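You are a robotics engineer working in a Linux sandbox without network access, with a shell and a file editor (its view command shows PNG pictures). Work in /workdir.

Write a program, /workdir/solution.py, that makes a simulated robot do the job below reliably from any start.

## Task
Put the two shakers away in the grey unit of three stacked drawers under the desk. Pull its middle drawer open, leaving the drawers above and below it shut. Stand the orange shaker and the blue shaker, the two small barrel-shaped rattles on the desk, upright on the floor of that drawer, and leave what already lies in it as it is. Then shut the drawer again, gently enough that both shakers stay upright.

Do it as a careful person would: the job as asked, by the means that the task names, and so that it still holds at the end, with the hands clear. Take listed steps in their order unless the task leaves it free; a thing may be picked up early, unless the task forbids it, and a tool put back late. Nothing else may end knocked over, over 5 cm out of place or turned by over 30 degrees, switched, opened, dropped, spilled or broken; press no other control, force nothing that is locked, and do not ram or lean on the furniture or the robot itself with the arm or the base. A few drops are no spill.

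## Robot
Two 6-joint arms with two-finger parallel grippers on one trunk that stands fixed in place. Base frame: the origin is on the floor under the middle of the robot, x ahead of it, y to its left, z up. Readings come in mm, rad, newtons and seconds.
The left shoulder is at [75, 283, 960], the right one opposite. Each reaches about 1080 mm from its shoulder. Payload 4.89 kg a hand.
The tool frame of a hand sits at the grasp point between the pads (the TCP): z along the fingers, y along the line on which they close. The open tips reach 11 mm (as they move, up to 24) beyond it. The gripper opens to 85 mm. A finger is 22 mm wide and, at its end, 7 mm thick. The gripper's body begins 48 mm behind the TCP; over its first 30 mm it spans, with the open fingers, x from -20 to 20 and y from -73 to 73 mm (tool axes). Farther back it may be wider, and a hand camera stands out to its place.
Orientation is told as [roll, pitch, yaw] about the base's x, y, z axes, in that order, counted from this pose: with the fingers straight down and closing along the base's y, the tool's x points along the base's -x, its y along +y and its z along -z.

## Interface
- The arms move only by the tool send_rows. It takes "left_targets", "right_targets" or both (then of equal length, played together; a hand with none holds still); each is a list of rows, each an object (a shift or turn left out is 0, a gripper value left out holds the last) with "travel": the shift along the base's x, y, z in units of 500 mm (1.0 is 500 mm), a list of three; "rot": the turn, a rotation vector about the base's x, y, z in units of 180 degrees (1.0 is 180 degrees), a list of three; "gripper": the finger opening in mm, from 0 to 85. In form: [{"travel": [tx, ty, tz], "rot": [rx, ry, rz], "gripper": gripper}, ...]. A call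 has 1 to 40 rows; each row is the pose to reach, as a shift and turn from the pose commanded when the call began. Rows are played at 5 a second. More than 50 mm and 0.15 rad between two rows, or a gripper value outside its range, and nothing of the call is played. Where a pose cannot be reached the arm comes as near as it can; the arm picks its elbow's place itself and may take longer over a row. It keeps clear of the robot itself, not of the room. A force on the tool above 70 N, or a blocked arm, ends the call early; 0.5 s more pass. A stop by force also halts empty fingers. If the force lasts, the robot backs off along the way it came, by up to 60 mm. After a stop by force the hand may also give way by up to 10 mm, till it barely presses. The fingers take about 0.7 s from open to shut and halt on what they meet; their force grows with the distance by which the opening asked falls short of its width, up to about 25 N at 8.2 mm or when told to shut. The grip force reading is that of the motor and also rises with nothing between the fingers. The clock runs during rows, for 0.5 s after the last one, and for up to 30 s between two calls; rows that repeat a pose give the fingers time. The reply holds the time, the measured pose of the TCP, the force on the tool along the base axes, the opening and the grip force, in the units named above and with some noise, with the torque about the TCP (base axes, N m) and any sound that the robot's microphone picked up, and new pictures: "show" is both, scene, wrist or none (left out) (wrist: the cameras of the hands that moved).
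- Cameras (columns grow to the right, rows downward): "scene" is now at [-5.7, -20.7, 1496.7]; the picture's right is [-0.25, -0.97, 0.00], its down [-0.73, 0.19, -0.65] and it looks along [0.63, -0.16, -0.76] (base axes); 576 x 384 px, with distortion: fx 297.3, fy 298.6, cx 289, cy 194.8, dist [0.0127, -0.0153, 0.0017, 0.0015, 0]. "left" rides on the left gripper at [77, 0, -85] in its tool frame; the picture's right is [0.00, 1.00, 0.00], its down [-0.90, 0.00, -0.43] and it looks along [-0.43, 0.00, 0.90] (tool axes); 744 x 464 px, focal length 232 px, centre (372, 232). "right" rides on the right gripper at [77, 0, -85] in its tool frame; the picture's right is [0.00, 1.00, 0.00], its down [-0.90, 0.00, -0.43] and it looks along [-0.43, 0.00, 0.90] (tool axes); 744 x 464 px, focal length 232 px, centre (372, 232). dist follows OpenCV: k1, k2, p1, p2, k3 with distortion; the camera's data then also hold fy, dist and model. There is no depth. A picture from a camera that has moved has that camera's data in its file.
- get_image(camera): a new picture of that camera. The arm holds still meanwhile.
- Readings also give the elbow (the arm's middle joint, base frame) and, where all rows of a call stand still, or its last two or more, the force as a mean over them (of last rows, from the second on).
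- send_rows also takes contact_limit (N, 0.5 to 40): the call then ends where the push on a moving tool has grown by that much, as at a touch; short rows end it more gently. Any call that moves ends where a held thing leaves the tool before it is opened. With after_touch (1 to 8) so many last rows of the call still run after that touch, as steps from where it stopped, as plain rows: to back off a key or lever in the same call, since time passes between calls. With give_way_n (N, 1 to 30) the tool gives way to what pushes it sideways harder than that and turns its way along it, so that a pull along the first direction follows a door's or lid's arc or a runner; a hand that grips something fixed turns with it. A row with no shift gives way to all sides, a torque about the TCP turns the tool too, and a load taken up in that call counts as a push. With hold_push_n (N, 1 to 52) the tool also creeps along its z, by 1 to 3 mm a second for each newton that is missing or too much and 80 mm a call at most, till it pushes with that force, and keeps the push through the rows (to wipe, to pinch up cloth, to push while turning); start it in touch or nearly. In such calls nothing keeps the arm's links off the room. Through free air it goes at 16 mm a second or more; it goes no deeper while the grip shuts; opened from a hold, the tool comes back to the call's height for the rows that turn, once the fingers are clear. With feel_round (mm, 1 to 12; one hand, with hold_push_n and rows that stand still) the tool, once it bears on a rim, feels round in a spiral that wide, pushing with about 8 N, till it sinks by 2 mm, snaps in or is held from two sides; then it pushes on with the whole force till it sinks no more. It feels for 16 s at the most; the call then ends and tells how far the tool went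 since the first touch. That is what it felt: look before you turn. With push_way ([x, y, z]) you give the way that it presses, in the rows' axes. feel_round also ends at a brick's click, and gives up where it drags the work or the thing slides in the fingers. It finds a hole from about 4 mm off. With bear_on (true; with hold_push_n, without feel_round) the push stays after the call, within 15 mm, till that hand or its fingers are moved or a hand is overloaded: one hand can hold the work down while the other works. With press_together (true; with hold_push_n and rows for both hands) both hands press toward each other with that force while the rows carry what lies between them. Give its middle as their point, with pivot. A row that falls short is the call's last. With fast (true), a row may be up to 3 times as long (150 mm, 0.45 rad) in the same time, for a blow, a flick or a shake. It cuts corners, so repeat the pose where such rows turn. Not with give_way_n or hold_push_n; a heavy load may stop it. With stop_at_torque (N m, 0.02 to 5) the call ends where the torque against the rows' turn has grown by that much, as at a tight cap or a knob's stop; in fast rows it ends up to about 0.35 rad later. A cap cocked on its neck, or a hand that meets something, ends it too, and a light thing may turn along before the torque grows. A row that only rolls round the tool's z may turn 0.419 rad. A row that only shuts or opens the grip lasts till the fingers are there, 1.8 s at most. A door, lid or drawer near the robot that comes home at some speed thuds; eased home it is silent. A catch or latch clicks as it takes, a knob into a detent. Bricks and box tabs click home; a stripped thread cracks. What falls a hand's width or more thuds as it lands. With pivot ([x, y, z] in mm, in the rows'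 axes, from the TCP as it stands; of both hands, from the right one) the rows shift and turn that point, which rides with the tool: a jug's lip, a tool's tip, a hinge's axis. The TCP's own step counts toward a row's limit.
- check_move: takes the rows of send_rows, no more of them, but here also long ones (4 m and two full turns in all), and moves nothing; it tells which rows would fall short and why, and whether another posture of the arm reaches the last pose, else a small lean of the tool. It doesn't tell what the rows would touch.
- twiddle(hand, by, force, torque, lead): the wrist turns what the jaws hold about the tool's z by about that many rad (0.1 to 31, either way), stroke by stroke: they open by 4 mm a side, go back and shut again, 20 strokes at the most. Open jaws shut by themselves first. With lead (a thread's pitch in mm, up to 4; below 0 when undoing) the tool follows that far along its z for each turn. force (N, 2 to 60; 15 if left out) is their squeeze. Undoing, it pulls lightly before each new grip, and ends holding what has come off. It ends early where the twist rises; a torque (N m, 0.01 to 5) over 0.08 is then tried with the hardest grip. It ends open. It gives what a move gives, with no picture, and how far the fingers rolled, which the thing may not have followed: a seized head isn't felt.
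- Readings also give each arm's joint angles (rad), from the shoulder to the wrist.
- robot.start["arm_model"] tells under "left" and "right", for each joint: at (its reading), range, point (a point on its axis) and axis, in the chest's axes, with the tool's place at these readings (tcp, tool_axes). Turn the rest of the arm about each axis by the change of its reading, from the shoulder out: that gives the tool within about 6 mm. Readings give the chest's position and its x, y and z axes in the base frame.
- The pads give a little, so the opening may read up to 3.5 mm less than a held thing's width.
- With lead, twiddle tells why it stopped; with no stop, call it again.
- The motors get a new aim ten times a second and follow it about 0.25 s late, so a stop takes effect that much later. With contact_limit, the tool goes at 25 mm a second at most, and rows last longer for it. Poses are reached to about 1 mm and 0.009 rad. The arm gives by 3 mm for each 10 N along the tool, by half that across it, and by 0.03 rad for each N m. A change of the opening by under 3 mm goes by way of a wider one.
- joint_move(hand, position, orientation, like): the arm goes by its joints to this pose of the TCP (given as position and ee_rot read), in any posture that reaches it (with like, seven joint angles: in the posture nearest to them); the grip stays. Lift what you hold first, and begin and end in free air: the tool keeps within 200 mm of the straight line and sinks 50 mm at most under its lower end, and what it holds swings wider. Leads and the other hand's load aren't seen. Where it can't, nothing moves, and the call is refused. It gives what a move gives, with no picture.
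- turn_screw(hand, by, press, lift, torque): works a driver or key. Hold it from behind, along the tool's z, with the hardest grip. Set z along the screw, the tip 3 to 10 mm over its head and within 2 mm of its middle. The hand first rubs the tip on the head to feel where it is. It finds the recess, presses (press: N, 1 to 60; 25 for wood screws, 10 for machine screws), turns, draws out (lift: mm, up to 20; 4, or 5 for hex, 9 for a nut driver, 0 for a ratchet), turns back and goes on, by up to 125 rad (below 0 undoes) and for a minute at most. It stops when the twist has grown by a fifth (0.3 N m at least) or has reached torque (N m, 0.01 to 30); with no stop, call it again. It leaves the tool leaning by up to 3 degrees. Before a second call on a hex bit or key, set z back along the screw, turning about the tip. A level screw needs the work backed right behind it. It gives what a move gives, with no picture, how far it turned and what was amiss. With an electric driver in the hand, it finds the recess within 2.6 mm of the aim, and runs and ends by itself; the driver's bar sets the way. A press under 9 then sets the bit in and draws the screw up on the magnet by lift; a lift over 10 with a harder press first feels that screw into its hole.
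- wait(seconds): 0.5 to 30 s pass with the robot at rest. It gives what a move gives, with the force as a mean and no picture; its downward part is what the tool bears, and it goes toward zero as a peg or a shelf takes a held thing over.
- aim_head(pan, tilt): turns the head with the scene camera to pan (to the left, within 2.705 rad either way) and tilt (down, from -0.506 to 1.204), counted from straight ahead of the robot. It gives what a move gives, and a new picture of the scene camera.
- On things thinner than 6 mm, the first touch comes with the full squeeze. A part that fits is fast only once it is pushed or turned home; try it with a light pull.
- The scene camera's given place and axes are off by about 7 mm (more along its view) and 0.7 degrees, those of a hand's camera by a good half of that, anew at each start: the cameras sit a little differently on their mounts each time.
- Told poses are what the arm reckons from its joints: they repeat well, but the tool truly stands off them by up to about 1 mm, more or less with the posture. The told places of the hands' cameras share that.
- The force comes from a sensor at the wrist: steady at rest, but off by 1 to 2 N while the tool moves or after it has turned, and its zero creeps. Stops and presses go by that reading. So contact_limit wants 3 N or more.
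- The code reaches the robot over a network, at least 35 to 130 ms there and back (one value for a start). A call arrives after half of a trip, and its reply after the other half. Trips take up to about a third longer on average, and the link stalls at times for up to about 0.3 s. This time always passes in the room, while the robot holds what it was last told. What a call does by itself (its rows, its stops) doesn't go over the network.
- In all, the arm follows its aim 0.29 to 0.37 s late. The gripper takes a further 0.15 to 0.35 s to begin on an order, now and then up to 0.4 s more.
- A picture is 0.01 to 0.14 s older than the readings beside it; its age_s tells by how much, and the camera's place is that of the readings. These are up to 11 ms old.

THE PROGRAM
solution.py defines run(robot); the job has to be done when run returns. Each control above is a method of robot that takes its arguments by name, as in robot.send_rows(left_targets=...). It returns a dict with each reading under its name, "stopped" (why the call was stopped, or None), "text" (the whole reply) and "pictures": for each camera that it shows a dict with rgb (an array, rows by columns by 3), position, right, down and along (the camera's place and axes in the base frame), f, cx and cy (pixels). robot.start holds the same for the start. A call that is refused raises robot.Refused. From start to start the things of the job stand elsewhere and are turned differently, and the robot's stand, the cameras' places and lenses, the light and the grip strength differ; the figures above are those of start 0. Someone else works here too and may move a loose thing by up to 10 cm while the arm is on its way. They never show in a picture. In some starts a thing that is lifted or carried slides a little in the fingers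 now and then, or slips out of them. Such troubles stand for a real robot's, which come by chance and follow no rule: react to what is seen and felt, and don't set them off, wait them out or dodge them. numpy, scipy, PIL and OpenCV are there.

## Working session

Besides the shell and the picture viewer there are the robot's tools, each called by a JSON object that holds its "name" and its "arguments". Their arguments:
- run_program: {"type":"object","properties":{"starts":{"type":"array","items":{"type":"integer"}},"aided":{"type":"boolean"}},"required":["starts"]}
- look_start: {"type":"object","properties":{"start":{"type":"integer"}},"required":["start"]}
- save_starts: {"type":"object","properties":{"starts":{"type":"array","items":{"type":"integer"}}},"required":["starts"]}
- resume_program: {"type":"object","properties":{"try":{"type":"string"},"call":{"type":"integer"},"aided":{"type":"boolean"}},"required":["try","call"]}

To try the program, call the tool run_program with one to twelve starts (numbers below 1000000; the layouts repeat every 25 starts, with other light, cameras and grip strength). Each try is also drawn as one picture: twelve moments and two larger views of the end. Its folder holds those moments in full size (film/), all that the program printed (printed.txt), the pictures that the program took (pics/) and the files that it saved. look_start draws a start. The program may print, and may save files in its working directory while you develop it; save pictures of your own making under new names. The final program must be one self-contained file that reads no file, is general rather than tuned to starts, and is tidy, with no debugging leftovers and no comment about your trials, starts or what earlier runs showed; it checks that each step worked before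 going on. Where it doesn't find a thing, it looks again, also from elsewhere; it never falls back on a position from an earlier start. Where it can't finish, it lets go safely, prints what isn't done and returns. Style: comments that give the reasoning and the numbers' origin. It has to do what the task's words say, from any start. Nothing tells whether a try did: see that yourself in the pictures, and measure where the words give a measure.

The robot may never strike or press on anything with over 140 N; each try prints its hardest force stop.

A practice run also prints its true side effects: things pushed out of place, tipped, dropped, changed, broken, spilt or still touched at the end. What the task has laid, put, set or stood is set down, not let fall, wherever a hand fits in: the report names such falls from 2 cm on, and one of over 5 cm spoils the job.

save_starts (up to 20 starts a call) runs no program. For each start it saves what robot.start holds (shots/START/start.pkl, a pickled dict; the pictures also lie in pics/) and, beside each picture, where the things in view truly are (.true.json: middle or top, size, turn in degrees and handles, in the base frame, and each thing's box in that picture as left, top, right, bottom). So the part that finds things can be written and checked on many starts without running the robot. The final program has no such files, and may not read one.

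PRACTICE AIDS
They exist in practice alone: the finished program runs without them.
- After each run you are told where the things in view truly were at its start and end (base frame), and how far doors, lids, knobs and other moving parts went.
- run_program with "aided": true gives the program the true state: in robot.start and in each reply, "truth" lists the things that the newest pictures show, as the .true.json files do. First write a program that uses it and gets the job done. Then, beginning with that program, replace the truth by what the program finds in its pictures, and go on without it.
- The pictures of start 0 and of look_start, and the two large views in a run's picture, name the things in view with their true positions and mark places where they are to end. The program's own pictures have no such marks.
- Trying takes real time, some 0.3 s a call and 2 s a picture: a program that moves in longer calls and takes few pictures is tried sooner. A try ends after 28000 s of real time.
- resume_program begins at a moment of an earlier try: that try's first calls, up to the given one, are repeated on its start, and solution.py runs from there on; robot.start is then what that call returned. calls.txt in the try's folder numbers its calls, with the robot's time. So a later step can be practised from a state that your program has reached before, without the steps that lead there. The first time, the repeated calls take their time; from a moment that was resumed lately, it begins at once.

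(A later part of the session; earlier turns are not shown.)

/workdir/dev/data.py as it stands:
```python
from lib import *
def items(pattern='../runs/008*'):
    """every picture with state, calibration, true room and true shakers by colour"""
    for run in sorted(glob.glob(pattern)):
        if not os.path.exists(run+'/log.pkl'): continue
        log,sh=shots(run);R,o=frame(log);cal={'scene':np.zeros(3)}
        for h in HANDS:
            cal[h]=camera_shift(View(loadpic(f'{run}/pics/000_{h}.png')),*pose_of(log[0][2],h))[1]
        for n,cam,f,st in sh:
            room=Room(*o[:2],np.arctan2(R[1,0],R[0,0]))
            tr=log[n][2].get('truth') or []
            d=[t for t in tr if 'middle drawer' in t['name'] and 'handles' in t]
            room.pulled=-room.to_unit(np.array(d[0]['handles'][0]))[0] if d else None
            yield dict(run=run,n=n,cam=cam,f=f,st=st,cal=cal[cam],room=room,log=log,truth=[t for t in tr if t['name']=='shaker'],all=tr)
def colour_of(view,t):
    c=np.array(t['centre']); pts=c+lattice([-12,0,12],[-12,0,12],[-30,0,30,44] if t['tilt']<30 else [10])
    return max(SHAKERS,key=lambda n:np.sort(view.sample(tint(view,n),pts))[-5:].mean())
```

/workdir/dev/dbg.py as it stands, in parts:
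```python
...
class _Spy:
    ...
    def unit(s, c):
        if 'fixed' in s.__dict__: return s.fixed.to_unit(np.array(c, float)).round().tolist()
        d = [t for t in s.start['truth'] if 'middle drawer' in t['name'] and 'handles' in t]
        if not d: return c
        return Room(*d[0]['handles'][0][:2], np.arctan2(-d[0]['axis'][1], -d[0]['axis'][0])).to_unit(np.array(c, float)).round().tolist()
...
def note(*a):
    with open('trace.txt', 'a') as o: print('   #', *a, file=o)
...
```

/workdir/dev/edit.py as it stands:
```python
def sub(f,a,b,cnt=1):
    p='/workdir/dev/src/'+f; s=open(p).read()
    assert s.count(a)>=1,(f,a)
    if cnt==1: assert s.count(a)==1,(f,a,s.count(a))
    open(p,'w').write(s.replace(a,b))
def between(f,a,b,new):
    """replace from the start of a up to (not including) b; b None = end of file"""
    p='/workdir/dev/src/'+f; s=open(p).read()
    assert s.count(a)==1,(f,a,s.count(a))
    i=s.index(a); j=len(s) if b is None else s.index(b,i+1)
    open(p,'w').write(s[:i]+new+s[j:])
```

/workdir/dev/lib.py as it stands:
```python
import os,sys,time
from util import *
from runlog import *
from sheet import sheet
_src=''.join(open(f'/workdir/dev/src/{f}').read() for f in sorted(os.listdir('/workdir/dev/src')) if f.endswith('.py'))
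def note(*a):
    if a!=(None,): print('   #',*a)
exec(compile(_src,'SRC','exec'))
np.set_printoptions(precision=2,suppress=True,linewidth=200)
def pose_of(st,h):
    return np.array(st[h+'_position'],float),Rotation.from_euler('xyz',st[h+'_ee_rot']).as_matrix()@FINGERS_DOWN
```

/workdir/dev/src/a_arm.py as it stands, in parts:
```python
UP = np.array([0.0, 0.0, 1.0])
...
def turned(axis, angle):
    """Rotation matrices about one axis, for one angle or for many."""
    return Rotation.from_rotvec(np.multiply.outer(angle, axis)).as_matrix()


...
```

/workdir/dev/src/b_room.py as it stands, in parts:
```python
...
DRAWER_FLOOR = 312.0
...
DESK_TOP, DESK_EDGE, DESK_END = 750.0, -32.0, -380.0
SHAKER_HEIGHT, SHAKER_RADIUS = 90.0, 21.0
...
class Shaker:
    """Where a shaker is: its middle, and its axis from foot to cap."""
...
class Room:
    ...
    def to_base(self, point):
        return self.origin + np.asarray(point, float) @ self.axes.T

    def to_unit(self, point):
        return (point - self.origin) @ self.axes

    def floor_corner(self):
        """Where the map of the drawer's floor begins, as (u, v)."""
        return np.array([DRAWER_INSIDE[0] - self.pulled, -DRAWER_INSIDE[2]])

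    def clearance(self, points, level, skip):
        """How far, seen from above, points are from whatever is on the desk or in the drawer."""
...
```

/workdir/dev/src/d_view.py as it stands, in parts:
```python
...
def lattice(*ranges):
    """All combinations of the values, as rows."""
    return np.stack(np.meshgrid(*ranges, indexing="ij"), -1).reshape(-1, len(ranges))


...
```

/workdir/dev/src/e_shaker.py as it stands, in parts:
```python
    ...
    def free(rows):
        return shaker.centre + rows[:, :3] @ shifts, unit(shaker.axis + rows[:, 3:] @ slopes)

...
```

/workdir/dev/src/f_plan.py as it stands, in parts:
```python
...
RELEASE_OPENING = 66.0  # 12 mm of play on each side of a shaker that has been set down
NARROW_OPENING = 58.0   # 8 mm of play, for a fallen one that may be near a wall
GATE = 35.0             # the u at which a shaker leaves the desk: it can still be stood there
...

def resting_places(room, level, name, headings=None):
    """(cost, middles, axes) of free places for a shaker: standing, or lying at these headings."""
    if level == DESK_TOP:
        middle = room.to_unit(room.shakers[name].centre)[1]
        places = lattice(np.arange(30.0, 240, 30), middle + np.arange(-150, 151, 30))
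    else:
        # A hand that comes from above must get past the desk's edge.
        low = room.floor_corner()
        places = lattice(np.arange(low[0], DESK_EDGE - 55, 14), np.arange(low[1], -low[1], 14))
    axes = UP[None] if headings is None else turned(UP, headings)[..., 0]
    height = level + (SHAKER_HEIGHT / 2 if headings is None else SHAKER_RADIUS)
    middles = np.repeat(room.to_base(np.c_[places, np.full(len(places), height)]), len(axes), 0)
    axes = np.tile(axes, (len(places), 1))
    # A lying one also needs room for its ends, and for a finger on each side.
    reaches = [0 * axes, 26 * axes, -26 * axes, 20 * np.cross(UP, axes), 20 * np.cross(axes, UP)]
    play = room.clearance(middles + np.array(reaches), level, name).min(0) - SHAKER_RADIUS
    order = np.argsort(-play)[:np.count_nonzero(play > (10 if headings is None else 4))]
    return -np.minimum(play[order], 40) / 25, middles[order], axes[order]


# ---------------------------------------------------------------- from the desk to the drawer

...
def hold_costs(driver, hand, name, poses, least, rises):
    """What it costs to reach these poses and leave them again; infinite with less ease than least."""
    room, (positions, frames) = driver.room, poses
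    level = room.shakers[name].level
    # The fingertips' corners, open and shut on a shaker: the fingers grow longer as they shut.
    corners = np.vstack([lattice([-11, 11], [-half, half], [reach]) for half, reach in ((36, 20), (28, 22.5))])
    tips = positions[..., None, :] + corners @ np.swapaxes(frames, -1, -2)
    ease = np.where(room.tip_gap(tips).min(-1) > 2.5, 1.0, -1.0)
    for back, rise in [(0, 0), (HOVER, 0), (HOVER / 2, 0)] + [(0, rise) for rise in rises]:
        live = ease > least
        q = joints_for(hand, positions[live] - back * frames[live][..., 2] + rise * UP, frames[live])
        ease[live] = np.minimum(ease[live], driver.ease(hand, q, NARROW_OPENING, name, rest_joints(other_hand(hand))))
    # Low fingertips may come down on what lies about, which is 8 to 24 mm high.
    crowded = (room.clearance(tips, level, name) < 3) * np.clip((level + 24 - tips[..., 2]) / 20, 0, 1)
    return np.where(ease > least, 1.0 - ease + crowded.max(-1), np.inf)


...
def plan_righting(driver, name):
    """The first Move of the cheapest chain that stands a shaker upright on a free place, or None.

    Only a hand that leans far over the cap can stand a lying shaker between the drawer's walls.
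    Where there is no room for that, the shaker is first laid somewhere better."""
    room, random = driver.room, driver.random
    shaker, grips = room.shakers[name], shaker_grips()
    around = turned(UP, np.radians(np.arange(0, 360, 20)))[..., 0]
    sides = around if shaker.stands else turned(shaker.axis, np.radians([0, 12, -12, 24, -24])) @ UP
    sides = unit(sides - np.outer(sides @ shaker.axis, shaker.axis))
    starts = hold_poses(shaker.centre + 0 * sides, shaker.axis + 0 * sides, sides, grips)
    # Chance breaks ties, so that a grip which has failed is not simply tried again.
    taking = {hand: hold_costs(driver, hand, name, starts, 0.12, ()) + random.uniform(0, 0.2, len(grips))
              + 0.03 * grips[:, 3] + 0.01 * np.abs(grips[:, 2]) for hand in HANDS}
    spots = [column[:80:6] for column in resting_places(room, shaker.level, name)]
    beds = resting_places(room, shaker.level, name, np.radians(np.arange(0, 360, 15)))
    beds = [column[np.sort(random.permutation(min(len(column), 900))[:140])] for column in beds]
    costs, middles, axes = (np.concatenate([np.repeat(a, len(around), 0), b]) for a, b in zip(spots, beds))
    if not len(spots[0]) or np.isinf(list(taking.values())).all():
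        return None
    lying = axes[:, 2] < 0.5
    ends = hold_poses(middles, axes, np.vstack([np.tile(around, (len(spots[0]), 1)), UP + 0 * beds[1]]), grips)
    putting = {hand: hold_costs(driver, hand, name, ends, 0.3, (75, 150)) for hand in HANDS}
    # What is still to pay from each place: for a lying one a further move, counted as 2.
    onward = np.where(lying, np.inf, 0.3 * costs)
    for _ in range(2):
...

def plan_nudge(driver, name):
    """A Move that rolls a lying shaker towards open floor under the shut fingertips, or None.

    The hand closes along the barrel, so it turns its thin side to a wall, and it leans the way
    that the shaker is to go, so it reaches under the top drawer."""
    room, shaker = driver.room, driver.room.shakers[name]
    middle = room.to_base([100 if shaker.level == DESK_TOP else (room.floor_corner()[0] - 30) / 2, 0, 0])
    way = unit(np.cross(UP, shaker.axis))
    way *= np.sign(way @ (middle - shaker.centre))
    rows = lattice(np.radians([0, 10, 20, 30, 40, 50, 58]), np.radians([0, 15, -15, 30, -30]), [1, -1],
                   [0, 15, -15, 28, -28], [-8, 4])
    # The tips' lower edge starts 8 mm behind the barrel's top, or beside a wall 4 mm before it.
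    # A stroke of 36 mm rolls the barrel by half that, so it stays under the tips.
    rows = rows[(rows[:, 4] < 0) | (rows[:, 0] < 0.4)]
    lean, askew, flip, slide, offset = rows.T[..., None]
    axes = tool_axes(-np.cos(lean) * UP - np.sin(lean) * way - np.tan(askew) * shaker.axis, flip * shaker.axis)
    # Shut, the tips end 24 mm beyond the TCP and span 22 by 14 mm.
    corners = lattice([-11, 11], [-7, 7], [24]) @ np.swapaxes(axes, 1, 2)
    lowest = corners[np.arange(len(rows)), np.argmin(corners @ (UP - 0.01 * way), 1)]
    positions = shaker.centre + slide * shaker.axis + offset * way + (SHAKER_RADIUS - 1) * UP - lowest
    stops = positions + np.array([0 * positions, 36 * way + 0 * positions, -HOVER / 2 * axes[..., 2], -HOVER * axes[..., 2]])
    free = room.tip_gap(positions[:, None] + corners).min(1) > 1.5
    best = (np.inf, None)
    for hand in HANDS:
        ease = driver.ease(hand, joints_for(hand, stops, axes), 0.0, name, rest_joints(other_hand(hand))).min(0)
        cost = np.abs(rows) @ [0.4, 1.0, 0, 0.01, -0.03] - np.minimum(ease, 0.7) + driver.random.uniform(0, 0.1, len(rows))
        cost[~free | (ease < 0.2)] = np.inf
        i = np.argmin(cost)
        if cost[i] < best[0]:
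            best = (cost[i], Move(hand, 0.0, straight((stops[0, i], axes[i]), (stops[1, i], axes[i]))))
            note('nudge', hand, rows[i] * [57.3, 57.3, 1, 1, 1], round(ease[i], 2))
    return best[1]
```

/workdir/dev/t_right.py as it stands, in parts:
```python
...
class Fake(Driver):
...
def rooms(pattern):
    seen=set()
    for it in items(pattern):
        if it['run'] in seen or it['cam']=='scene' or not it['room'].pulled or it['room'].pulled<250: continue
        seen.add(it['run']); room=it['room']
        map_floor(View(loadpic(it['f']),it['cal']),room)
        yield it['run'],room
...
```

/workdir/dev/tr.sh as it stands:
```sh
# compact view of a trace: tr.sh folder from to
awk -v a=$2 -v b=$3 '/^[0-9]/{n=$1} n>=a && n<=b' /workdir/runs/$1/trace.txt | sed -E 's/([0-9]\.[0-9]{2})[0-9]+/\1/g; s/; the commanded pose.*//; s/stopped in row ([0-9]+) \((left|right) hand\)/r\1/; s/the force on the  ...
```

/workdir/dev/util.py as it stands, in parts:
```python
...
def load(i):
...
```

```bash
cd /workdir/dev; cat > brief.sh <<'EOF'
# the story of a run in few lines: brief.sh folder [from] [to]
sh /workdir/dev/tr.sh $1 ${2:-0} ${3:-9999} | awk '/^[0-9]/{n=$1; if ($0 ~ /STOP/ && $0 !~ /cl.: (4|10)/) print; next} /truth/{if ($0!=t) print n, $0; t=$0; next} /# (right|nudge|no right|LOST|TOUCH|MISSED|down|label|STAGED|shut|slide|Trace)/{print n, $0}' | sed -E 's/ +/ /g' | cut -c1-150
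EOF
sh brief.sh 020_start49; echo; sh brief.sh 021_start32; cat > t_cont.py <<'EOF'
import sys,pickle,numpy as np
for run in sys.argv[1:]:
    log=pickle.load(open(f'/workdir/runs/{run}/log.pkl','rb'));last={}
    for n,(name,kw,rep) in enumerate(log):
        tr=rep.get('truth') or []
        d=[t for t in tr if 'middle drawer' in t['name'] and 'handles' in t]
        if not d: continue
        u=-np.array(d[0]['axis'],float);u/=np.linalg.norm(u);R=np.array([u,np.cross([0,0,1],u),[0,0,1]]).T
        for t in tr:
            if t['name'] in('plug charger','coiled cable','string winder','acoustic string pack'):
                p=((np.array(t['centre'])-d[0]['handles'][0])@R)[:2].round();k=[x for x in t if 'turn' in x or 'yaw' in x][0]
                cur=np.r_[p,t['centre'][2],round(t[k]-np.degrees(np.arctan2(u[1],u[0])))]
                if t['name'] not in last or np.abs(cur-last[t['name']]).max()>3: print(run,n,t['name'],cur);last[t['name']]=cur
EOF
python3 t_cont.py 008_start32 021_start32 011_start47 011_start48 011_start50
```

```text
1 truth [([140, -55, 357], 0), ([383, 4, 333], 90)]
3 truth [([-221, -54, 357], 0), ([21, 4, 333], 90)]
24 # label 0.0
26 # label 0.0
26 # nudge left [40. 0. 1. 15. -8.] 0.31
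32 left 8 {'cl': 3} t 178.5 [758.9, 140.7, 377.4] F [-0.1, 0.4, 2.1] w 0.0 g 19.8 STOP r7: touch
36 truth [([-221, -54, 357], 0), ([-13, -8, 332], 90)]
39 # label 0.0
41 # label 0.0
41 # nudge left [ 40. 0. 1. -15. -8.] 0.68
48 left 8 {'cl': 3} t 235.0 [774, 97.1, 377.1] F [0.5, 0.4, 0.3] w 0.0 g 24.1 STOP r6: touch
52 truth [([-221, -54, 357], 0), ([-28, -14, 332], 90)]
54 # label 0.0
56 # label 0.0
56 # nudge left [30. 0. 1. 0. -8.] 0.47
56 # nudge right [30. 0. 1. 0. -8.] 0.6
63 right 8 {'cl': 3} t 283.1 [751.8, 92.3, 378.3] F [0.5, 0.5, 0.6] w 0.0 g 22.5 STOP r6: touch
67 truth [([-221, -54, 357], 0), ([-71, -34, 332], 90)]
69 # label 0.0
71 # label 0.0
73 # label 0.0
73 # right blue right cost 1.05 side 0 grip [30. -1. 22. 7.] to [-95.33 74. 357. ] [0. 0. 1.] top 422.0
81 # down 1.69 True
85 truth [([-221, -54, 357], 0), ([-95, 74, 357], 0)]
87 # label 0.0
89 # label 0.0
91 # label 0.0
100 # shut 0.0 True
103 truth [([140, -55, 357], 0), ([267, 74, 357], 0)]

1 truth [([215, -140, 332], 90), ([581, -277, 795], 0)]
3 truth [([-116, -140, 332], 90), ([250, -277, 795], 0)]
5 # label 11.0
5 # nudge left [20. 0. 1. 0. 4.] 0.81
11 left 8 {'cl': 3} t 142.4 [548.5, -100.8, 379.2] F [0.1, 0.5, 0.5] w 0.0 g 10.1 STOP r6: touch
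16 truth [([-113, -129, 333], 90), ([250, -277, 795], 0)]
18 # label 6.0
18 # nudge left [20. 0. -1. 0. -8.] 0.69
18 # nudge right [20. 0. -1. 0. -8.] 0.69
24 right 8 {'cl': 3} t 183.4 [569.6, -98.4, 377.9] F [0.4, 0, -0.2] w 0.0 g 16.1 STOP r6: touch
28 truth [([-115, -113, 333], 90), ([250, -277, 795], 0)]
30 # label 0.0
30 # nudge left [10. 0. 1. 0. -8.] 0.87
37 left 8 {'cl': 3} t 225.8 [554.4, -91.6, 374.8] F [-0.2, 0.4, -0.6] w 0.0 g 16.4 STOP r8: touch
42 truth [([-114, -64, 332], 90), ([250, -277, 795], 0)]
44 # label 6.0
44 # right orange left cost 3.52 side 0 grip [15. 1. 22. 15.] to [-191. -66. 333.] [0.5 0.87 0. ] top 392.0
54 # down 2.10 True
59 truth [([-188, -67, 333], 90), ([250, -277, 795], 0)]
61 # label 4.0
61 # right orange left cost 0.26 side 0 grip [30. -1. 11. 7.] to [-191. -66. 357.] [0. 0. 1.] top 422.0
70 # down -1.60 True
74 truth [([-192, -66, 357], 0), ([250, -277, 795], 0)]
84 truth [([-192, -66, 357], 0), ([250, -276, 795], 0)]
86 truth [([-192, -66, 357], 0), ([43, -97, 815], 0)]
86 # slide ((0.49), (-0.20)) 0.60 -0.10
88 # down -0.19 True
92 truth [([-191, -66, 357], 0), ([-105, -95, 357], 0)]
99 # shut 0.44 True
102 truth [([139, -66, 357], 0), ([225, -95, 357], 0)]
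008_start32 14 plug charger [ 212. -111.  324.  -95.]
008_start32 14 coiled cable [187.  64. 319. -79.]
008_start32 14 acoustic string pack [414. -96. 316. -89.]
008_start32 44 plug charger [227. -89. 324. -92.]
008_start32 70 string winder [ 403.   60.  319. -115.]
021_start32 1 plug charger [227. -89. 324. -92.]
021_start32 1 coiled cable [187.  64. 319. -79.]
021_start32 1 acoustic string pack [414. -96. 316. -89.]
021_start32 7 string winder [ 403.   60.  319. -115.]
021_start32 12 plug charger [227. -79. 324. -88.]
021_start32 25 plug charger [226. -62. 324. -88.]
021_start32 38 plug charger [ 231.  -15.  324. -100.]
011_start47 15 coiled cable [187.  64. 319. -79.]
011_start47 15 plug charger [ 212. -110.  324.  -95.]
011_start47 15 string winder [ 404.   60.  319. -115.]
011_start47 15 acoustic string pack [414. -95. 316. -89.]
011_start47 30 plug charger [ 218. -114.  324. -107.]
011_start47 31 plug charger [ 226. -117.  324. -120.]
011_start48 15 coiled cable [187.  64. 319. -79.]
011_start48 15 plug charger [ 212. -110.  324.  -95.]
011_start48 15 string winder [ 404.   60.  319. -115.]
011_start48 15 acoustic string pack [415. -95. 316. -89.]
011_start48 47 plug charger [ 203. -112.  324.  -92.]
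011_start48 64 plug charger [ 204. -116.  324.  -92.]
011_start50 15 coiled cable [187.  64. 319. -79.]
011_start50 15 plug charger [ 211. -111.  324.  -95.]
011_start50 15 string winder [ 403.   59.  319. -115.]
011_start50 15 acoustic string pack [414. -95. 316. -89.]
```

```bash
cd /workdir/dev; python3 - <<'EOF'
from data import *
import collections
c=collections.Counter()
for f in sorted(glob.glob('../shots/*/start.pkl'),key=lambda f:int(f.split('/')[2])):
    n=int(f.split('/')[2])
    if n>=25: continue
    tr=[t for g in glob.glob(f'../shots/{n}/**/*.true.json',recursive=True) for t in (lambda j:j if isinstance(j,list) else j.get('things',j.get('truth',[])))(json.load(open(g)))]
    d=[t for t in tr if 'middle drawer' in t['name'] and 'handles' in t]
    if d: c[(tuple(d[0]['handles'][0][:2]),round(np.degrees(np.arctan2(-d[0]['axis'][1],-d[0]['axis'][0]))))]+=1
    else: print(n,'none')
for k,v in sorted(c.items()): print(k,v)
EOF
cat > t_why.py <<'EOF'
from t_right import *
lib.note=lambda *a: print('  #',*a)
run,room=next(rooms('../runs/008_start32'));d=Fake(room)
c,m,a=resting_places(room,DRAWER_FLOOR,None);print(room.to_unit(m[:20])[:,:2].round().tolist())
for b in (0,8):
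  room.shakers={'blue':Shaker(m[b])}
  room.shakers['orange']=Shaker(room.to_base([-140,0,333]),turned(UP,np.radians(100))[:,0])
  print('blue',room.to_unit(m[b]));plan_righting(d,'orange')
img=room.free.T[::-1].astype(np.uint8)*255;cv2.imwrite('../view/free.png',cv2.resize(img,None,fx=3,fy=3,interpolation=0))
EOF
python3 t_why.py
```

```text
((674.0, 40.0), 0) 3
((696.0, 116.0), 45) 5
((724.0, 90.0), 0) 1
((731.0, 81.0), 45) 5
((731.0, 151.0), 45) 1
((731.0, 152.0), 45) 1
((766.0, 116.0), 45) 1
((767.0, 45.0), 45) 5
((767.0, 116.0), 45) 2
((802.0, 81.0), 45) 1
[[-191.0, -52.0], [-191.0, -66.0], [-191.0, -80.0], [-191.0, -94.0], [-191.0, -38.0], [-191.0, -108.0], [-177.0, -52.0], [-205.0, -10.0], [-205.0, -24.0], [-205.0, 4.0], [-205.0, -108.0], [-177.0, -66.0], [-205.0, -94.0], [-205.0, -52.0], [-177.0, -108.0], [-205.0, -38.0], [-205.0, -80.0], [-205.0, -66.0], [-205.0, 18.0], [-191.0, -24.0]]
blue [-191.  -52.  357.]
  # no righting 0 3 0
blue [-205.  -24.  357.]
  # no righting 0 4 34
```

View /workdir/view/free.png

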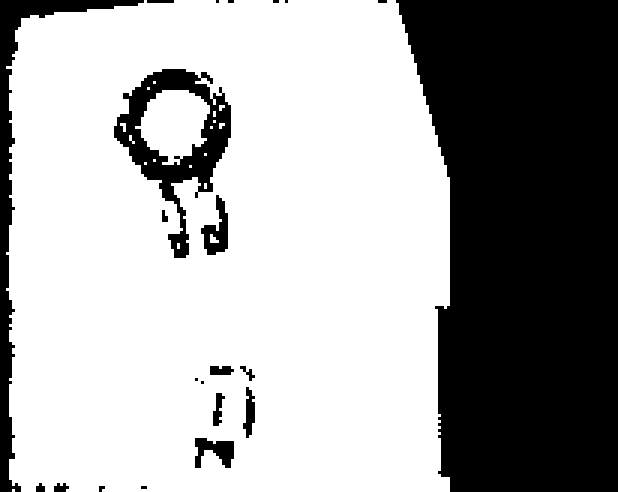

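```bash
cd /workdir/dev; python3 - <<'EOF'
from edit import *
between('f_plan.py','def resting_places(','# ---------------------------------------------------------------- from the desk','''def resting_places(room, level, name, headings=None, deepest=DESK_EDGE - 55):
    """(cost, middles, axes) of free places for a shaker: standing, or lying at these headings.

    deepest limits u in the drawer: a hand that comes from above must get past the desk's edge."""
    if level == DESK_TOP:
        middle = room.to_unit(room.shakers[name].centre)[1]
        places = lattice(np.arange(30.0, 240, 30), middle + np.arange(-150, 151, 30))
    else:
        low = room.floor_corner()
        places = lattice(np.arange(low[0], deepest, 14), np.arange(low[1], -low[1], 14))
    axes = UP[None] if headings is None else turned(UP, headings)[..., 0]
    height = level + (SHAKER_HEIGHT / 2 if headings is None else SHAKER_RADIUS)
    middles = np.repeat(room.to_base(np.c_[places, np.full(len(places), height)]), len(axes), 0)
    axes = np.tile(axes, (len(places), 1))
    # A lying one also needs room for its ends, and for a finger on each side.
    reaches = [0 * axes, 26 * axes, -26 * axes, 14 * np.cross(UP, axes), 14 * np.cross(axes, UP)]
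    play = room.clearance(middles + np.array(reaches), level, name).min(0) - SHAKER_RADIUS
    order = np.argsort(-play)[:np.count_nonzero(play > (10 if headings is None else 4))]
    return -np.minimum(play[order], 40) / 25, middles[order], axes[order]


def spread(places, spacing, count):
    """The first so many of these (cost, middles, axes) that keep this far from each other."""
    ends = np.c_[places[1], SHAKER_HEIGHT * places[2]]
    left, kept = np.arange(len(ends)), []
    while len(left) and len(kept) < count:
        kept.append(left[0])
        left = left[np.linalg.norm(ends[left] - ends[left[0]], axis=1) > spacing]
    return [column[kept] for column in places]


''')
sub('f_plan.py','''    spots = [column[:80:6] for column in resting_places(room, shaker.level, name)]
    beds = resting_places(room, shaker.level, name, np.radians(np.arange(0, 360, 15)))
    beds = [column[np.sort(random.permutation(min(len(column), 900))[:140])] for column in beds]
''','''    spots = spread(resting_places(room, shaker.level, name, None, -10), 35, 18)
    beds = spread(resting_places(room, shaker.level, name, np.radians(np.arange(0, 360, 15)), -10), 45, 160)
''')
sub('f_plan.py','np.radians([0, 12, -12, 24, -24])','np.radians([0, 12, -12, 23, -23])')
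sub('f_plan.py','NARROW_OPENING = 58.0   # 8 mm of play','NARROW_OPENING = 56.0   # 7 mm of play')
sub('f_plan.py','for half, reach in ((36, 20), (28, 22.5))','for half, reach in ((35, 20), (28, 22.5))')
between('f_plan.py','def plan_nudge(','''    rows = lattice(np.radians([0, 10''','''def nudge_strokes(room, name):
    """The way from a lying shaker towards open floor, and the fingertips' stroke that moves it.

    It is rolled that way, but first slid lengthwise if it would roll into something."""
    shaker = room.shakers[name]
    middle = room.to_base([100 if shaker.level == DESK_TOP else (room.floor_corner()[0] - 30) / 2, 0, 0])
    way = unit(np.cross(UP, shaker.axis))
    way *= np.sign(way @ (middle - shaker.centre))
    along = np.cross(way, UP)

    def free(lengthwise, sideways):
        points = shaker.centre + lattice(lengthwise, sideways) @ [along, way]
        return room.clearance(points, shaker.level, name).min() > 5

    for shift in sorted(np.arange(-140, 141, 20), key=abs):
        track = np.sign(shift) * np.arange(50, abs(shift) + 50, 8)
        if free(shift + np.arange(-42, 43, 7), np.arange(28, 80, 7)) and (not shift or free(track, [0, 10])):
            return way, np.clip(shift, -60, 60) * along if shift else 36 * way
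    return way, 36 * way


def plan_nudge(driver, name):
    """A Move that drags a lying shaker to where it can be gripped, under the shut tips, or None.

    The hand closes along the barrel, so it turns its thin side to a wall, and it leans towards
    the open floor, so it reaches under the top drawer."""
    room, shaker = driver.room, driver.room.shakers[name]
    way, stroke = nudge_strokes(room, name)
''')
sub('f_plan.py','36 * way + 0 * positions','stroke + 0 * positions')
sub('f_plan.py',"note('nudge', hand,","note('nudge', stroke @ room.axes, hand,")
EOF
sh build.sh x_resume.py dbg.py;  timeout 500 python3 t_right.py '../runs/008_start32' 10
```

```text
1671 ../solution.py
008_start32 [674.  40.] 0 331 U LU U LU nnnnnnn(-203,134,186) nnLU LU U LLU nnnnnnn(-59,-88,289) 4.5s
```

{"name": "resume_program", "arguments": {"try": "008_start32", "call": 48, "aided": true}}

```text
start 32: the program ran to its end; ended at 464 s after 105 calls; force stops 0; side effects: charger was pushed out of place; picture: runs/022_start32/film.png
truly, at the start (base frame, mm): middle drawer unit drawer middle [888.0, 40.0, 349.0], slid to 0.0 (shut 0.0, open 405.0); shaker middle [835.0, 279.0, 795.0], turned -64.0 degrees; shaker middle [924.0, -237.0, 795.0], turned -159.0 degrees; guitar pick middle [969.0, -219.0, 751.0], turned -90.0 degrees; guitar pick middle [1013.0, -265.0, 751.0], turned -40.0 degrees; marker middle [958.0, 198.0, 757.0], turned -86.0 degrees; tin lid middle [1000.0, -140.0, 778.0], turned -90.0 degrees; pen middle [959.0, 404.0, 754.0], turned -93.0 degrees; drive middle [1018.0, 290.0, 808.0], turned -90.0 degrees; pick tin middle [1000.0, -140.0, 765.0], turned -90.0 degrees; guitar pick middle [1059.0, -222.0, 751.0], turned 10.0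 degrees; copy button middle [1025.0, 412.0, 805.0], slid to -0.0 (shut 0.0, open 2.0); charger switch middle [1007.0, 136.0, 780.0], turned to -12.0 degrees (shut -12.0, open 12.0); drive middle [1060.0, 290.0, 808.0], turned -90.0 degrees
truly, at the end (base frame, mm): middle drawer unit drawer middle [888.0, 40.0, 349.0], slid to -0.0 (shut 0.0, open 405.0)
truly, parts that move: middle drawer unit drawer slides from 0 (shut) to 405 (open) mm: 0 at the start, 0 to 331 on the way, -0 at the end; copy button slides from 0 (shut) to 2 (open) mm: -0 at the start, -0 to -0 on the way, -0 at the end; charger switch turns from -12 (shut) to 12 (open) degrees: -12 at the start, -12 to -12 on the way, -12 at the end; top drawer unit drawer slides from 0 (shut) to 405 (open) mm: 0 at the start, 0 to 0 on the way, 0 at the end; bottom drawer unit drawer slides from 0 (shut) to 405 (open) mm: 0 at the start, 0 to 0 on the way, 0 at the end; second spring contact slides from 0 (shut) to 4 (open) mm: -0 at the start, -0 to -0 on the way, -0 at the end
Both shakers stand in the middle drawer, and it is shut.
```

```bash
cd /workdir/dev; ls; ls ..; cat brief.sh; sh brief.sh 022_start32; python3 t_cont.py 022_start32; wc -l src/*
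```

```text
aided_job.py
brief.sh
build.sh
data.py
dbg.py
e1.py
edit.py
kin.py
lib.py
lib0.py
mkresume.py
offline.py
runlog.py
s1.py
sheet.py
src
src_v1
src_v2
t_bar.py
t_bar2.py
t_cal.py
t_col.py
t_cont.py
t_draw.py
t_floor.py
t_held.py
t_lab.py
t_moved.py
t_over.py
t_rest.py
t_right.py
t_sep.py
t_shk.py
t_touch.py
t_why.py
tr.sh
util.py
x_drop.py
x_photo.py
x_resume.py
x_swivel.py
__pycache__
dev
pics
runs
shots
solution.py
start0
view
# the story of a run in few lines: brief.sh folder [from] [to]
sh /workdir/dev/tr.sh $1 ${2:-0} ${3:-9999} | awk '/^[0-9]/{n=$1; if ($0 ~ /STOP/ && $0 !~ /cl.: (4|10)/) print; next} /truth/{if ($0!=t) print n, $0; t=$0; next} /# (right|nudge|no right|LOST|TOUCH|MISSED|down|label|STAGED|shut|slide|Trace)/{print n, $0}' | sed -E 's/ +/ /g' | cut -c1-150
1 truth [([215, -140, 332], 90), ([581, -277, 795], 0)]
3 truth [([-116, -140, 332], 90), ([250, -277, 795], 0)]
5 # label 11.0
5 # nudge [-6.69 35.37 0. ] left [20. 0. -1. 0. 4.] 0.81
5 # nudge [-6.69 35.37 0. ] right [20. 0. -1. 0. 4.] 0.81
9 # nudge [ 1.28 35.98 0. ] left [20. 0. 1. 0. 4.] 0.88
16 left 8 {'cl': 3} t 165.7 [548.7, -102.1, 379.3] F [0.3, -0.5, 0.3] w 0.0 g 16.2 STOP r6: touch
21 truth [([-114, -142, 333], 90), ([250, -277, 795], 0)]
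23 # label 6.0
23 # nudge [ 2. 35.94 0. ] left [20. 0. -1. 0. 4.] 0.68
30 left 8 {'cl': 3} t 212.5 [569.2, -100.2, 379.1] F [0.3, 0.9, 0.8] w 0.0 g 14.5 STOP r6: touch
34 truth [([-115, -134, 332], 90), ([250, -277, 795], 0)]
36 # label 7.0
36 # nudge [ 3.52 35.83 0. ] left [30. 0. 1. 0. -8.] 1.03
36 # nudge [ 3.52 35.83 0. ] right [30. 0. 1. 0. -8.] 1.03
43 right 8 {'cl': 3} t 252.3 [548.6, -101.5, 377.3] F [0.4, -0.7, -0.1] w 0.0 g 14.5 STOP r6: touch
47 truth [([-110, -92, 332], 90), ([250, -277, 795], 0)]
49 # label 3.0
49 # right orange left cost 3.65 side 3 grip [ 0. -1. 22. 15.] to [-191. -66. 333.] [0.71 0.71 0. ] top 392.0
58 # down -0.10 True
62 truth [([-194, -66, 333], 90), ([250, -277, 795], 0)]
64 # label 6.0
64 # right orange left cost 0.66 side 0 grip [30. -1. 11. 7.] to [-205. -66. 357.] [0. 0. 1.] top 422.0
72 # down -1.39 True
76 truth [([-205, -66, 357], 0), ([250, -277, 795], 0)]
86 truth [([-205, -66, 357], 0), ([250, -276, 795], 0)]
88 truth [([-205, -66, 357], 0), ([42, -98, 815], 0)]
88 # slide ((0.50), (-0.10)) 0.56 -0.10
90 # down 0.0 True
94 truth [([-205, -66, 357], 0), ([-135, -123, 357], 0)]
101 # shut 0.0 True
104 truth [([126, -66, 357], 0), ([196, -123, 357], 0)]
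022_start32 0 plug charger [227. -89. 324. -92.]
022_start32 0 coiled cable [187.  64. 319. -79.]
022_start32 0 string winder [ 403.   60.  319. -115.]
022_start32 0 acoustic string pack [414. -96. 316. -89.]
022_start32 17 plug charger [227. -74. 324. -88.]
022_start32 44 plug charger [228. -42. 324. -89.]
   12 src/0_head.py
  124 src/a_arm.py
  165 src/b_room.py
  159 src/c_move.py
  136 src/d_view.py
  175 src/e_shaker.py
  391 src/f_plan.py
  449 src/g_job.py
 1611 total
```

```bash
cd /workdir/dev; cat src/0_head.py src/a_arm.py src/b_room.py
```

```text
"""Put the two shakers away in the middle drawer of the unit under the desk."""

from collections import Counter
from itertools import chain, islice

import cv2
import numpy as np
from scipy.ndimage import map_coordinates
from scipy.sparse.csgraph import dijkstra
from scipy.spatial.distance import cdist
from scipy.spatial.transform import Rotation, Slerp

UP = np.array([0.0, 0.0, 1.0])
HANDS = {"left": 1.0, "right": -1.0}


class Failed(Exception):
    """A step did not work; the message says what is wrong."""


def unit(v):
    v = np.asarray(v, float)
    return v / np.linalg.norm(v, axis=-1, keepdims=True)


def dot(a, b):
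    return (a * b).sum(-1)


def turned(axis, angle):
    """Rotation matrices about one axis, for one angle or for many."""
    return Rotation.from_rotvec(np.multiply.outer(angle, axis)).as_matrix()


def tool_axes(z, y):
    """The tool frame (as columns) with the fingers along z that close along y."""
    z = unit(z)
    y = unit(y - z * dot(y, z)[..., None])
    return np.stack([np.cross(y, z), y, z], -1)


# ---------------------------------------------------------------- the arms
# The lengths (mm) and ranges (rad) are those of robot.start["arm_model"], with the joints
# turned back to zero. The right arm is the left one's mirror image. The robot keeps itself
# clear of its own body only, so the program needs this model to keep it clear of the room.

MOUNT = np.array([60.0, 420.0, 960.0])
UPPER_ARM, FOREARM, WRIST_SIDE, WRIST_LINK, HAND_LENGTH = 425.0, 392.0, 134.0, 100.0, 242.0
# The wrist's bend is kept between 0 and pi, as the arms start: both ends are singular.
JOINT_LOW = np.array([-2.967, -1.658, 0.035, -1.152, 0.15, -3.054])
JOINT_HIGH = np.array([2.967, 1.955, 2.862, 4.765, np.pi - 0.15, 3.054])
# What counts as a comfortable distance from each joint's limit. The elbow wants most,
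# because near the straight arm a few mm use up much of its angle.
JOINT_SLACK = np.array([0.2, 0.1, 0.35, 0.15, 0.3, 0.12])
FINGERS_DOWN = np.diag([-1.0, 1.0, -1.0])


def arm_plane(pan):
    """The outward direction in the arm's plane, and the plane's normal."""
    c, s = np.cos(pan), np.sin(pan)
    return np.stack([c, -s, 0 * c], -1), np.stack([s, c, 0 * c], -1)


def joints_for(hand, position, axes):
    """Inverse kinematics, elbow up. Out of reach gives a straight elbow, below its range."""
    mirror = np.array([1.0, HANDS[hand], 1.0])
    tcp, z, x = np.broadcast_arrays(position * mirror - MOUNT, axes[..., 2] * mirror,
                                    axes[..., 0] * mirror)
    wrist = tcp - HAND_LENGTH * z
    radius = np.maximum(np.hypot(wrist[..., 0], wrist[..., 1]), WRIST_SIDE)
    pan = -np.arctan2(wrist[..., 1], wrist[..., 0]) - np.arcsin(WRIST_SIDE / radius)
    out, normal = arm_plane(pan)
    bend = np.arccos(np.clip(-dot(z, normal), -1, 1))
    link = unit(np.cross(z, normal) + 1e-9 * out)
    roll = np.arctan2(dot(np.cross(z, link), x), -dot(link, x))
    reach = wrist - WRIST_LINK * link
    r, h = dot(reach, out), reach[..., 2]
    cosine = (r * r + h * h - UPPER_ARM ** 2 - FOREARM ** 2) / (2 * UPPER_ARM * FOREARM)
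    elbow = np.arccos(np.clip(cosine, -1, 1))
    lift = np.arctan2(r, h) - np.arctan2(FOREARM * np.sin(elbow), UPPER_ARM + FOREARM * np.cos(elbow))
    pitch = lift + elbow - np.arctan2(-link[..., 2], dot(link, out))
    wrap = (JOINT_LOW[3] + JOINT_HIGH[3]) / 2 - np.pi
    return np.stack([pan, lift, elbow, (pitch - wrap) % (2 * np.pi) + wrap, bend, roll], -1)


def skeleton(hand, q):
    """Forward kinematics: the joints' places, the arm plane's normal and the tool's pose."""
    out, normal = arm_plane(q[..., 0])
    lift, elbow, pitch, bend, roll = (q[..., i, None] for i in range(1, 6))
    shoulder = MOUNT + 0 * out
    middle = shoulder + UPPER_ARM * (np.sin(lift) * out + np.cos(lift) * UP)
    end = middle + FOREARM * (np.sin(lift + elbow) * out + np.cos(lift + elbow) * UP)
    link = np.cos(lift + elbow - pitch) * out - np.sin(lift + elbow - pitch) * UP
    wrist = end - WRIST_SIDE * normal + WRIST_LINK * link
    z = -normal * np.cos(bend) - np.cross(link, normal) * np.sin(bend)
    x = -link * np.cos(roll) + np.cross(z, link) * np.sin(roll)
    mirror = np.array([1.0, HANDS[hand], 1.0])
    shoulder, middle, end, wrist, normal, z, x = (
        v * mirror for v in (shoulder, middle, end, wrist, normal, z, x))
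    axes = np.stack([x, np.cross(z, x), z], -1)
    return shoulder, middle, end, wrist, normal, wrist + HAND_LENGTH * z, axes


def tool_pose(hand, q):
    return skeleton(hand, q)[-2:]


def joint_ease(q):
    """1 or more where every joint is comfortably inside its range, below 0 outside it."""
    return (np.minimum(q - JOINT_LOW, JOINT_HIGH - q) / JOINT_SLACK).min(-1)


def arm_balls(hand, q, opening):
    """The arm wrapped in balls: (centres, radii) of the arm, the hand and the fingertips."""
    shoulder, middle, end, wrist, normal, tcp, axes = skeleton(hand, q)
    inner = end - WRIST_SIDE * normal
    # Tubes as (from, to, radius, balls); the upper arm runs 138 mm beside the arm's plane.
    tubes = [(shoulder - 138 * normal, middle - 138 * normal, 54, 7),
             (middle - 20 * normal, middle - 147 * normal, 58, 3),
             (middle - 7 * normal, end - 7 * normal, 41, 10),
             (end + 13 * normal, inner, 43, 4),
             (inner, wrist + 0.1 * (wrist - inner), 43, 3),
             (wrist - 20 * axes[..., 2], wrist + 80 * axes[..., 2], 43, 3)]
    centres = np.stack([a + (b - a) * t for a, b, _, n in tubes for t in np.linspace(0, 1, n)], -2)
    radii = np.array([r for _, _, r, n in tubes for _ in range(n)], float)
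    # x, y, z in the tool frame and radius, from pictures of the hand: the gripper's body, the
    # camera and its stalk, the box on the other side, and the fingers' linkage.
    half = opening / 2
    body = np.array([(0, 0, -125, 42), (0, 0, -95, 42), (87, 0, -99, 32), (50, 0, -120, 25),
                     (-36, 0, -96, 25), (-36, 0, -111, 25)]
                    + [(0, y, -66, 24) for y in (-50, -25, 0, 25, 50)]
                    + [(0, s * (half + 20), -37, 17) for s in (-1, 1)], float)
    tips = np.array([(0, s * (half + 3), z, 12) for s in (-1, 1) for z in (-12, 9)], float)
    to_base = np.swapaxes(axes, -1, -2)
    return [(centres, radii)] + [(tcp[..., None, :] + b[:, :3] @ to_base, b[:, 3]) for b in (body, tips)]


# ---------------------------------------------------------------- the furniture
# Sizes (mm) of the drawer unit, the desk and the shakers, triangulated from hand-camera
# pictures. They are told in the unit's frame: its origin is on the floor under the middle of
# the shut handles, u runs into the unit, v to the left, z up. Where that frame lies is found
# anew each time.

BAR_HEIGHTS = (162.0, 368.0, 518.0)
BAR_LENGTH, BAR_RADIUS = 170.0, 6.0
FRONT = 38.0                    # the drawer fronts, behind the bars
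UNIT_HALF_WIDTH, UNIT_TOP = 210.0, 605.0
DRAWER_FLOOR = 312.0
DRAWER_INSIDE = (70.0, 482.0, 164.0)    # u from, u to (when shut) and half the width
DESK_TOP, DESK_EDGE, DESK_END = 750.0, -32.0, -380.0
SHAKER_HEIGHT, SHAKER_RADIUS = 90.0, 21.0
CELL = 2.0                      # of the map of the drawer's floor
GOOD_GAP = 25.0                 # clearance that covers the cameras' and this model's errors


def box_gap(points, low, high):
    """Signed distance from points to a box."""
    d = np.maximum(np.asarray(low) - points, points - np.asarray(high))
    return np.linalg.norm(np.maximum(d, 0), axis=-1) + np.minimum(d.max(-1), 0)


def ball_gap(a, b):
    """The least gap between two sets of (centres, radii)."""
    d = np.linalg.norm(a[0][..., :, None, :] - b[0][..., None, :, :], axis=-1)
    return (d - a[1][:, None] - b[1]).min((-1, -2))


class Shaker:
    """Where a shaker is: its middle, and its axis from foot to cap."""

    def __init__(self, centre, axis=UP):
        self.centre, self.axis = np.array(centre, float), unit(axis)

    @property
    def stands(self):
        """On either end."""
        return abs(self.axis[2]) > 0.9

    @property
    def upright(self):
        return self.axis[2] > 0.9

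    @property
    def level(self):
        """The height of what it rests on: the desk's top or the drawer's floor."""
        return DESK_TOP if self.centre[2] > UNIT_TOP else DRAWER_FLOOR

    def balls(self):
        reach = SHAKER_HEIGHT / 2 - SHAKER_RADIUS
        return self.centre + np.outer([-reach, 0, reach], self.axis), np.full(3, SHAKER_RADIUS + 2)


class Room:
    """The unit's frame, the drawer's travel, and the clearance of an arm from everything."""

    def __init__(self, x, y, yaw):
        self.place(x, y, yaw)
        self.pulled = 0.0
        self.shakers = {}
        front, back, half = DRAWER_INSIDE
        self.free = np.zeros((int((back - front) / CELL), int(2 * half / CELL)), bool)

    def place(self, x, y, yaw):
        self.origin, self.yaw, self.axes = np.array([x, y, 0.0]), yaw, turned(UP, yaw)
        self.inward, self.leftward = self.axes[:, 0], self.axes[:, 1]

    def to_base(self, point):
        return self.origin + np.asarray(point, float) @ self.axes.T

    def to_unit(self, point):
        return (point - self.origin) @ self.axes

    def floor_corner(self):
        """Where the map of the drawer's floor begins, as (u, v)."""
        return np.array([DRAWER_INSIDE[0] - self.pulled, -DRAWER_INSIDE[2]])

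    def clearance(self, points, level, skip):
        """How far, seen from above, points are from whatever is on the desk or in the drawer."""
        local = self.to_unit(points)[..., :2]
        if level == DESK_TOP:
            # The strip in which the shakers are kept is free; its edge counts as a thing.
            room = -box_gap(local, (DESK_EDGE + 30, DESK_END + 30), (265, 380))
        else:
            distances = CELL * cv2.distanceTransform(np.pad(self.free, 1).astype(np.uint8), cv2.DIST_L2, 5)
            room = map_coordinates(distances, np.moveaxis((local - self.floor_corner()) / CELL + 1, -1, 0), order=1)
        for name, shaker in self.shakers.items():
            if name != skip and shaker.level == level:
                # With 20 mm more for the fingers, which must not brush it.
                apart = np.linalg.norm((points[..., None, :] - shaker.balls()[0])[..., :2], axis=-1)
                room = np.minimum(room, apart.min(-1) - SHAKER_RADIUS - 20)
        return room

    def solid_boxes(self):
        half, out = DRAWER_INSIDE[2], self.pulled
        back = DRAWER_INSIDE[1] - out
        return [((DESK_EDGE, DESK_END, DESK_TOP - 40), (900, 3000, DESK_TOP)),
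                ((FRONT, -UNIT_HALF_WIDTH, 457), (600, UNIT_HALF_WIDTH, UNIT_TOP)),     # the top drawer
                ((FRONT, -UNIT_HALF_WIDTH, 0), (600, UNIT_HALF_WIDTH, DRAWER_FLOOR)),   # the bottom one
                ((FRONT, -UNIT_HALF_WIDTH, 0), (600, -half, UNIT_TOP)),                 # the unit's sides
                ((FRONT, half, 0), (600, UNIT_HALF_WIDTH, UNIT_TOP)),
                ((min(back, FRONT + 80), -half, 0), (600, half, UNIT_TOP)),
                ((-6, -BAR_LENGTH / 2, BAR_HEIGHTS[2] - 6), (FRONT, BAR_LENGTH / 2, BAR_HEIGHTS[2] + 6)),
                ((-3000, -3000, 0), (3000, -980, 3000)),                        # the side wall
                # The middle drawer: its front, the three walls that come out, and its floor.
                ((FRONT - out, -UNIT_HALF_WIDTH, 280), (57 - out, UNIT_HALF_WIDTH, 457)),
                ((57 - out, -half - 12, 280), (DRAWER_INSIDE[0] - out, half + 12, 430)),
                ((57 - out, -half - 12, 280), (FRONT + 20, -half, 430)),
                ((57 - out, half, 280), (FRONT + 20, half + 12, 430)),
                ((57 - out, -half, 280), (FRONT + 20, half, DRAWER_FLOOR))]

    def cluttered_boxes(self):
        """Space left to other things. Only the fingertips, guided by sight, go in there."""
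        half, out = DRAWER_INSIDE[2], self.pulled
        return [((310, DESK_END, DESK_TOP), (900, 3000, DESK_TOP + 115)),       # low equipment
                ((440, DESK_END, DESK_TOP), (900, 3000, 1400)),                 # bottles, screens
                ((280, 600, DESK_TOP), (900, 3000, 1200)),                      # a microphone
                ((57 - out, -half, 280), (600, half, DRAWER_FLOOR + 22)),       # the drawer's contents
                ((-6 - out, -BAR_LENGTH / 2, BAR_HEIGHTS[1] - 6), (FRONT - out, BAR_LENGTH / 2, BAR_HEIGHTS[1] + 6))]

    def tip_gap(self, points):
        """How far points on the fingertips are from the furniture."""
        return np.min([box_gap(self.to_unit(points), *box) for box in self.solid_boxes()], 0)

    def held_gap(self, centres, skip):
        """The least clearance of a carried shaker, given the centres of its balls."""
        local = self.to_unit(centres)
        gaps = [box_gap(local, *box).min() for box in self.solid_boxes() + self.cluttered_boxes()]
        gaps += [cdist(centres.reshape(-1, 3), shaker.balls()[0]).min() - SHAKER_RADIUS
                 for name, shaker in self.shakers.items() if name != skip]
        return min(gaps) - SHAKER_RADIUS

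    def gap(self, hand, q, opening, other, skip=None):
        """The least clearance of the arm at the joint angles q (one set or many).

        other holds the other arm's balls; skip names a shaker that the hand is to touch."""
        arm, body, tips = arm_balls(hand, q, opening)
        centres = np.concatenate([arm[0], body[0], tips[0]], -2)
        radii = np.concatenate([arm[1], body[1], tips[1]])
        local, blunt = self.to_unit(centres), len(radii) - len(tips[1])
        gaps = np.min([box_gap(local, *box) for box in self.solid_boxes()], 0) - radii
        # The fingertips are placed by sight to a few mm, so they need less room than the arm.
        gaps[..., blunt:] += 15
        clutter = np.min([box_gap(local[..., :blunt, :], *box) for box in self.cluttered_boxes()], 0)
        found = [gaps.min(-1), (clutter - radii[:blunt]).min(-1), ball_gap((centres, radii), other) - 15]
        # The robot's own beam, column and head, which the first balls of the upper arm adjoin.
        free = centres[..., 2:, :]
        trunk = np.minimum(box_gap(free, (-120, -555, 750), (175, 555, 800)),
                           np.hypot(free[..., 0], free[..., 1]) - np.where(free[..., 2] < 800, 90, 70))
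        found.append((trunk - radii[2:]).min(-1))
        # The hand against its own upper arm, elbow and forearm (the first 18 balls).
        found.append(ball_gap((centres[..., len(arm[1]):, :], radii[len(arm[1]):]),
                              (arm[0][..., :18, :], arm[1][:18])))
        if skip is None:
            # An arm that is only passing keeps above the shakers, wherever they may be by now.
            above = box_gap(local, (DESK_EDGE, DESK_END, DESK_TOP), (900, 3000, DESK_TOP + SHAKER_HEIGHT))
            found.append((above - radii).min(-1) + 10)
        for name, shaker in self.shakers.items():
            if name != skip:
                found.append(ball_gap((centres, radii), shaker.balls()) + 10)
        return np.min(found, 0)
```

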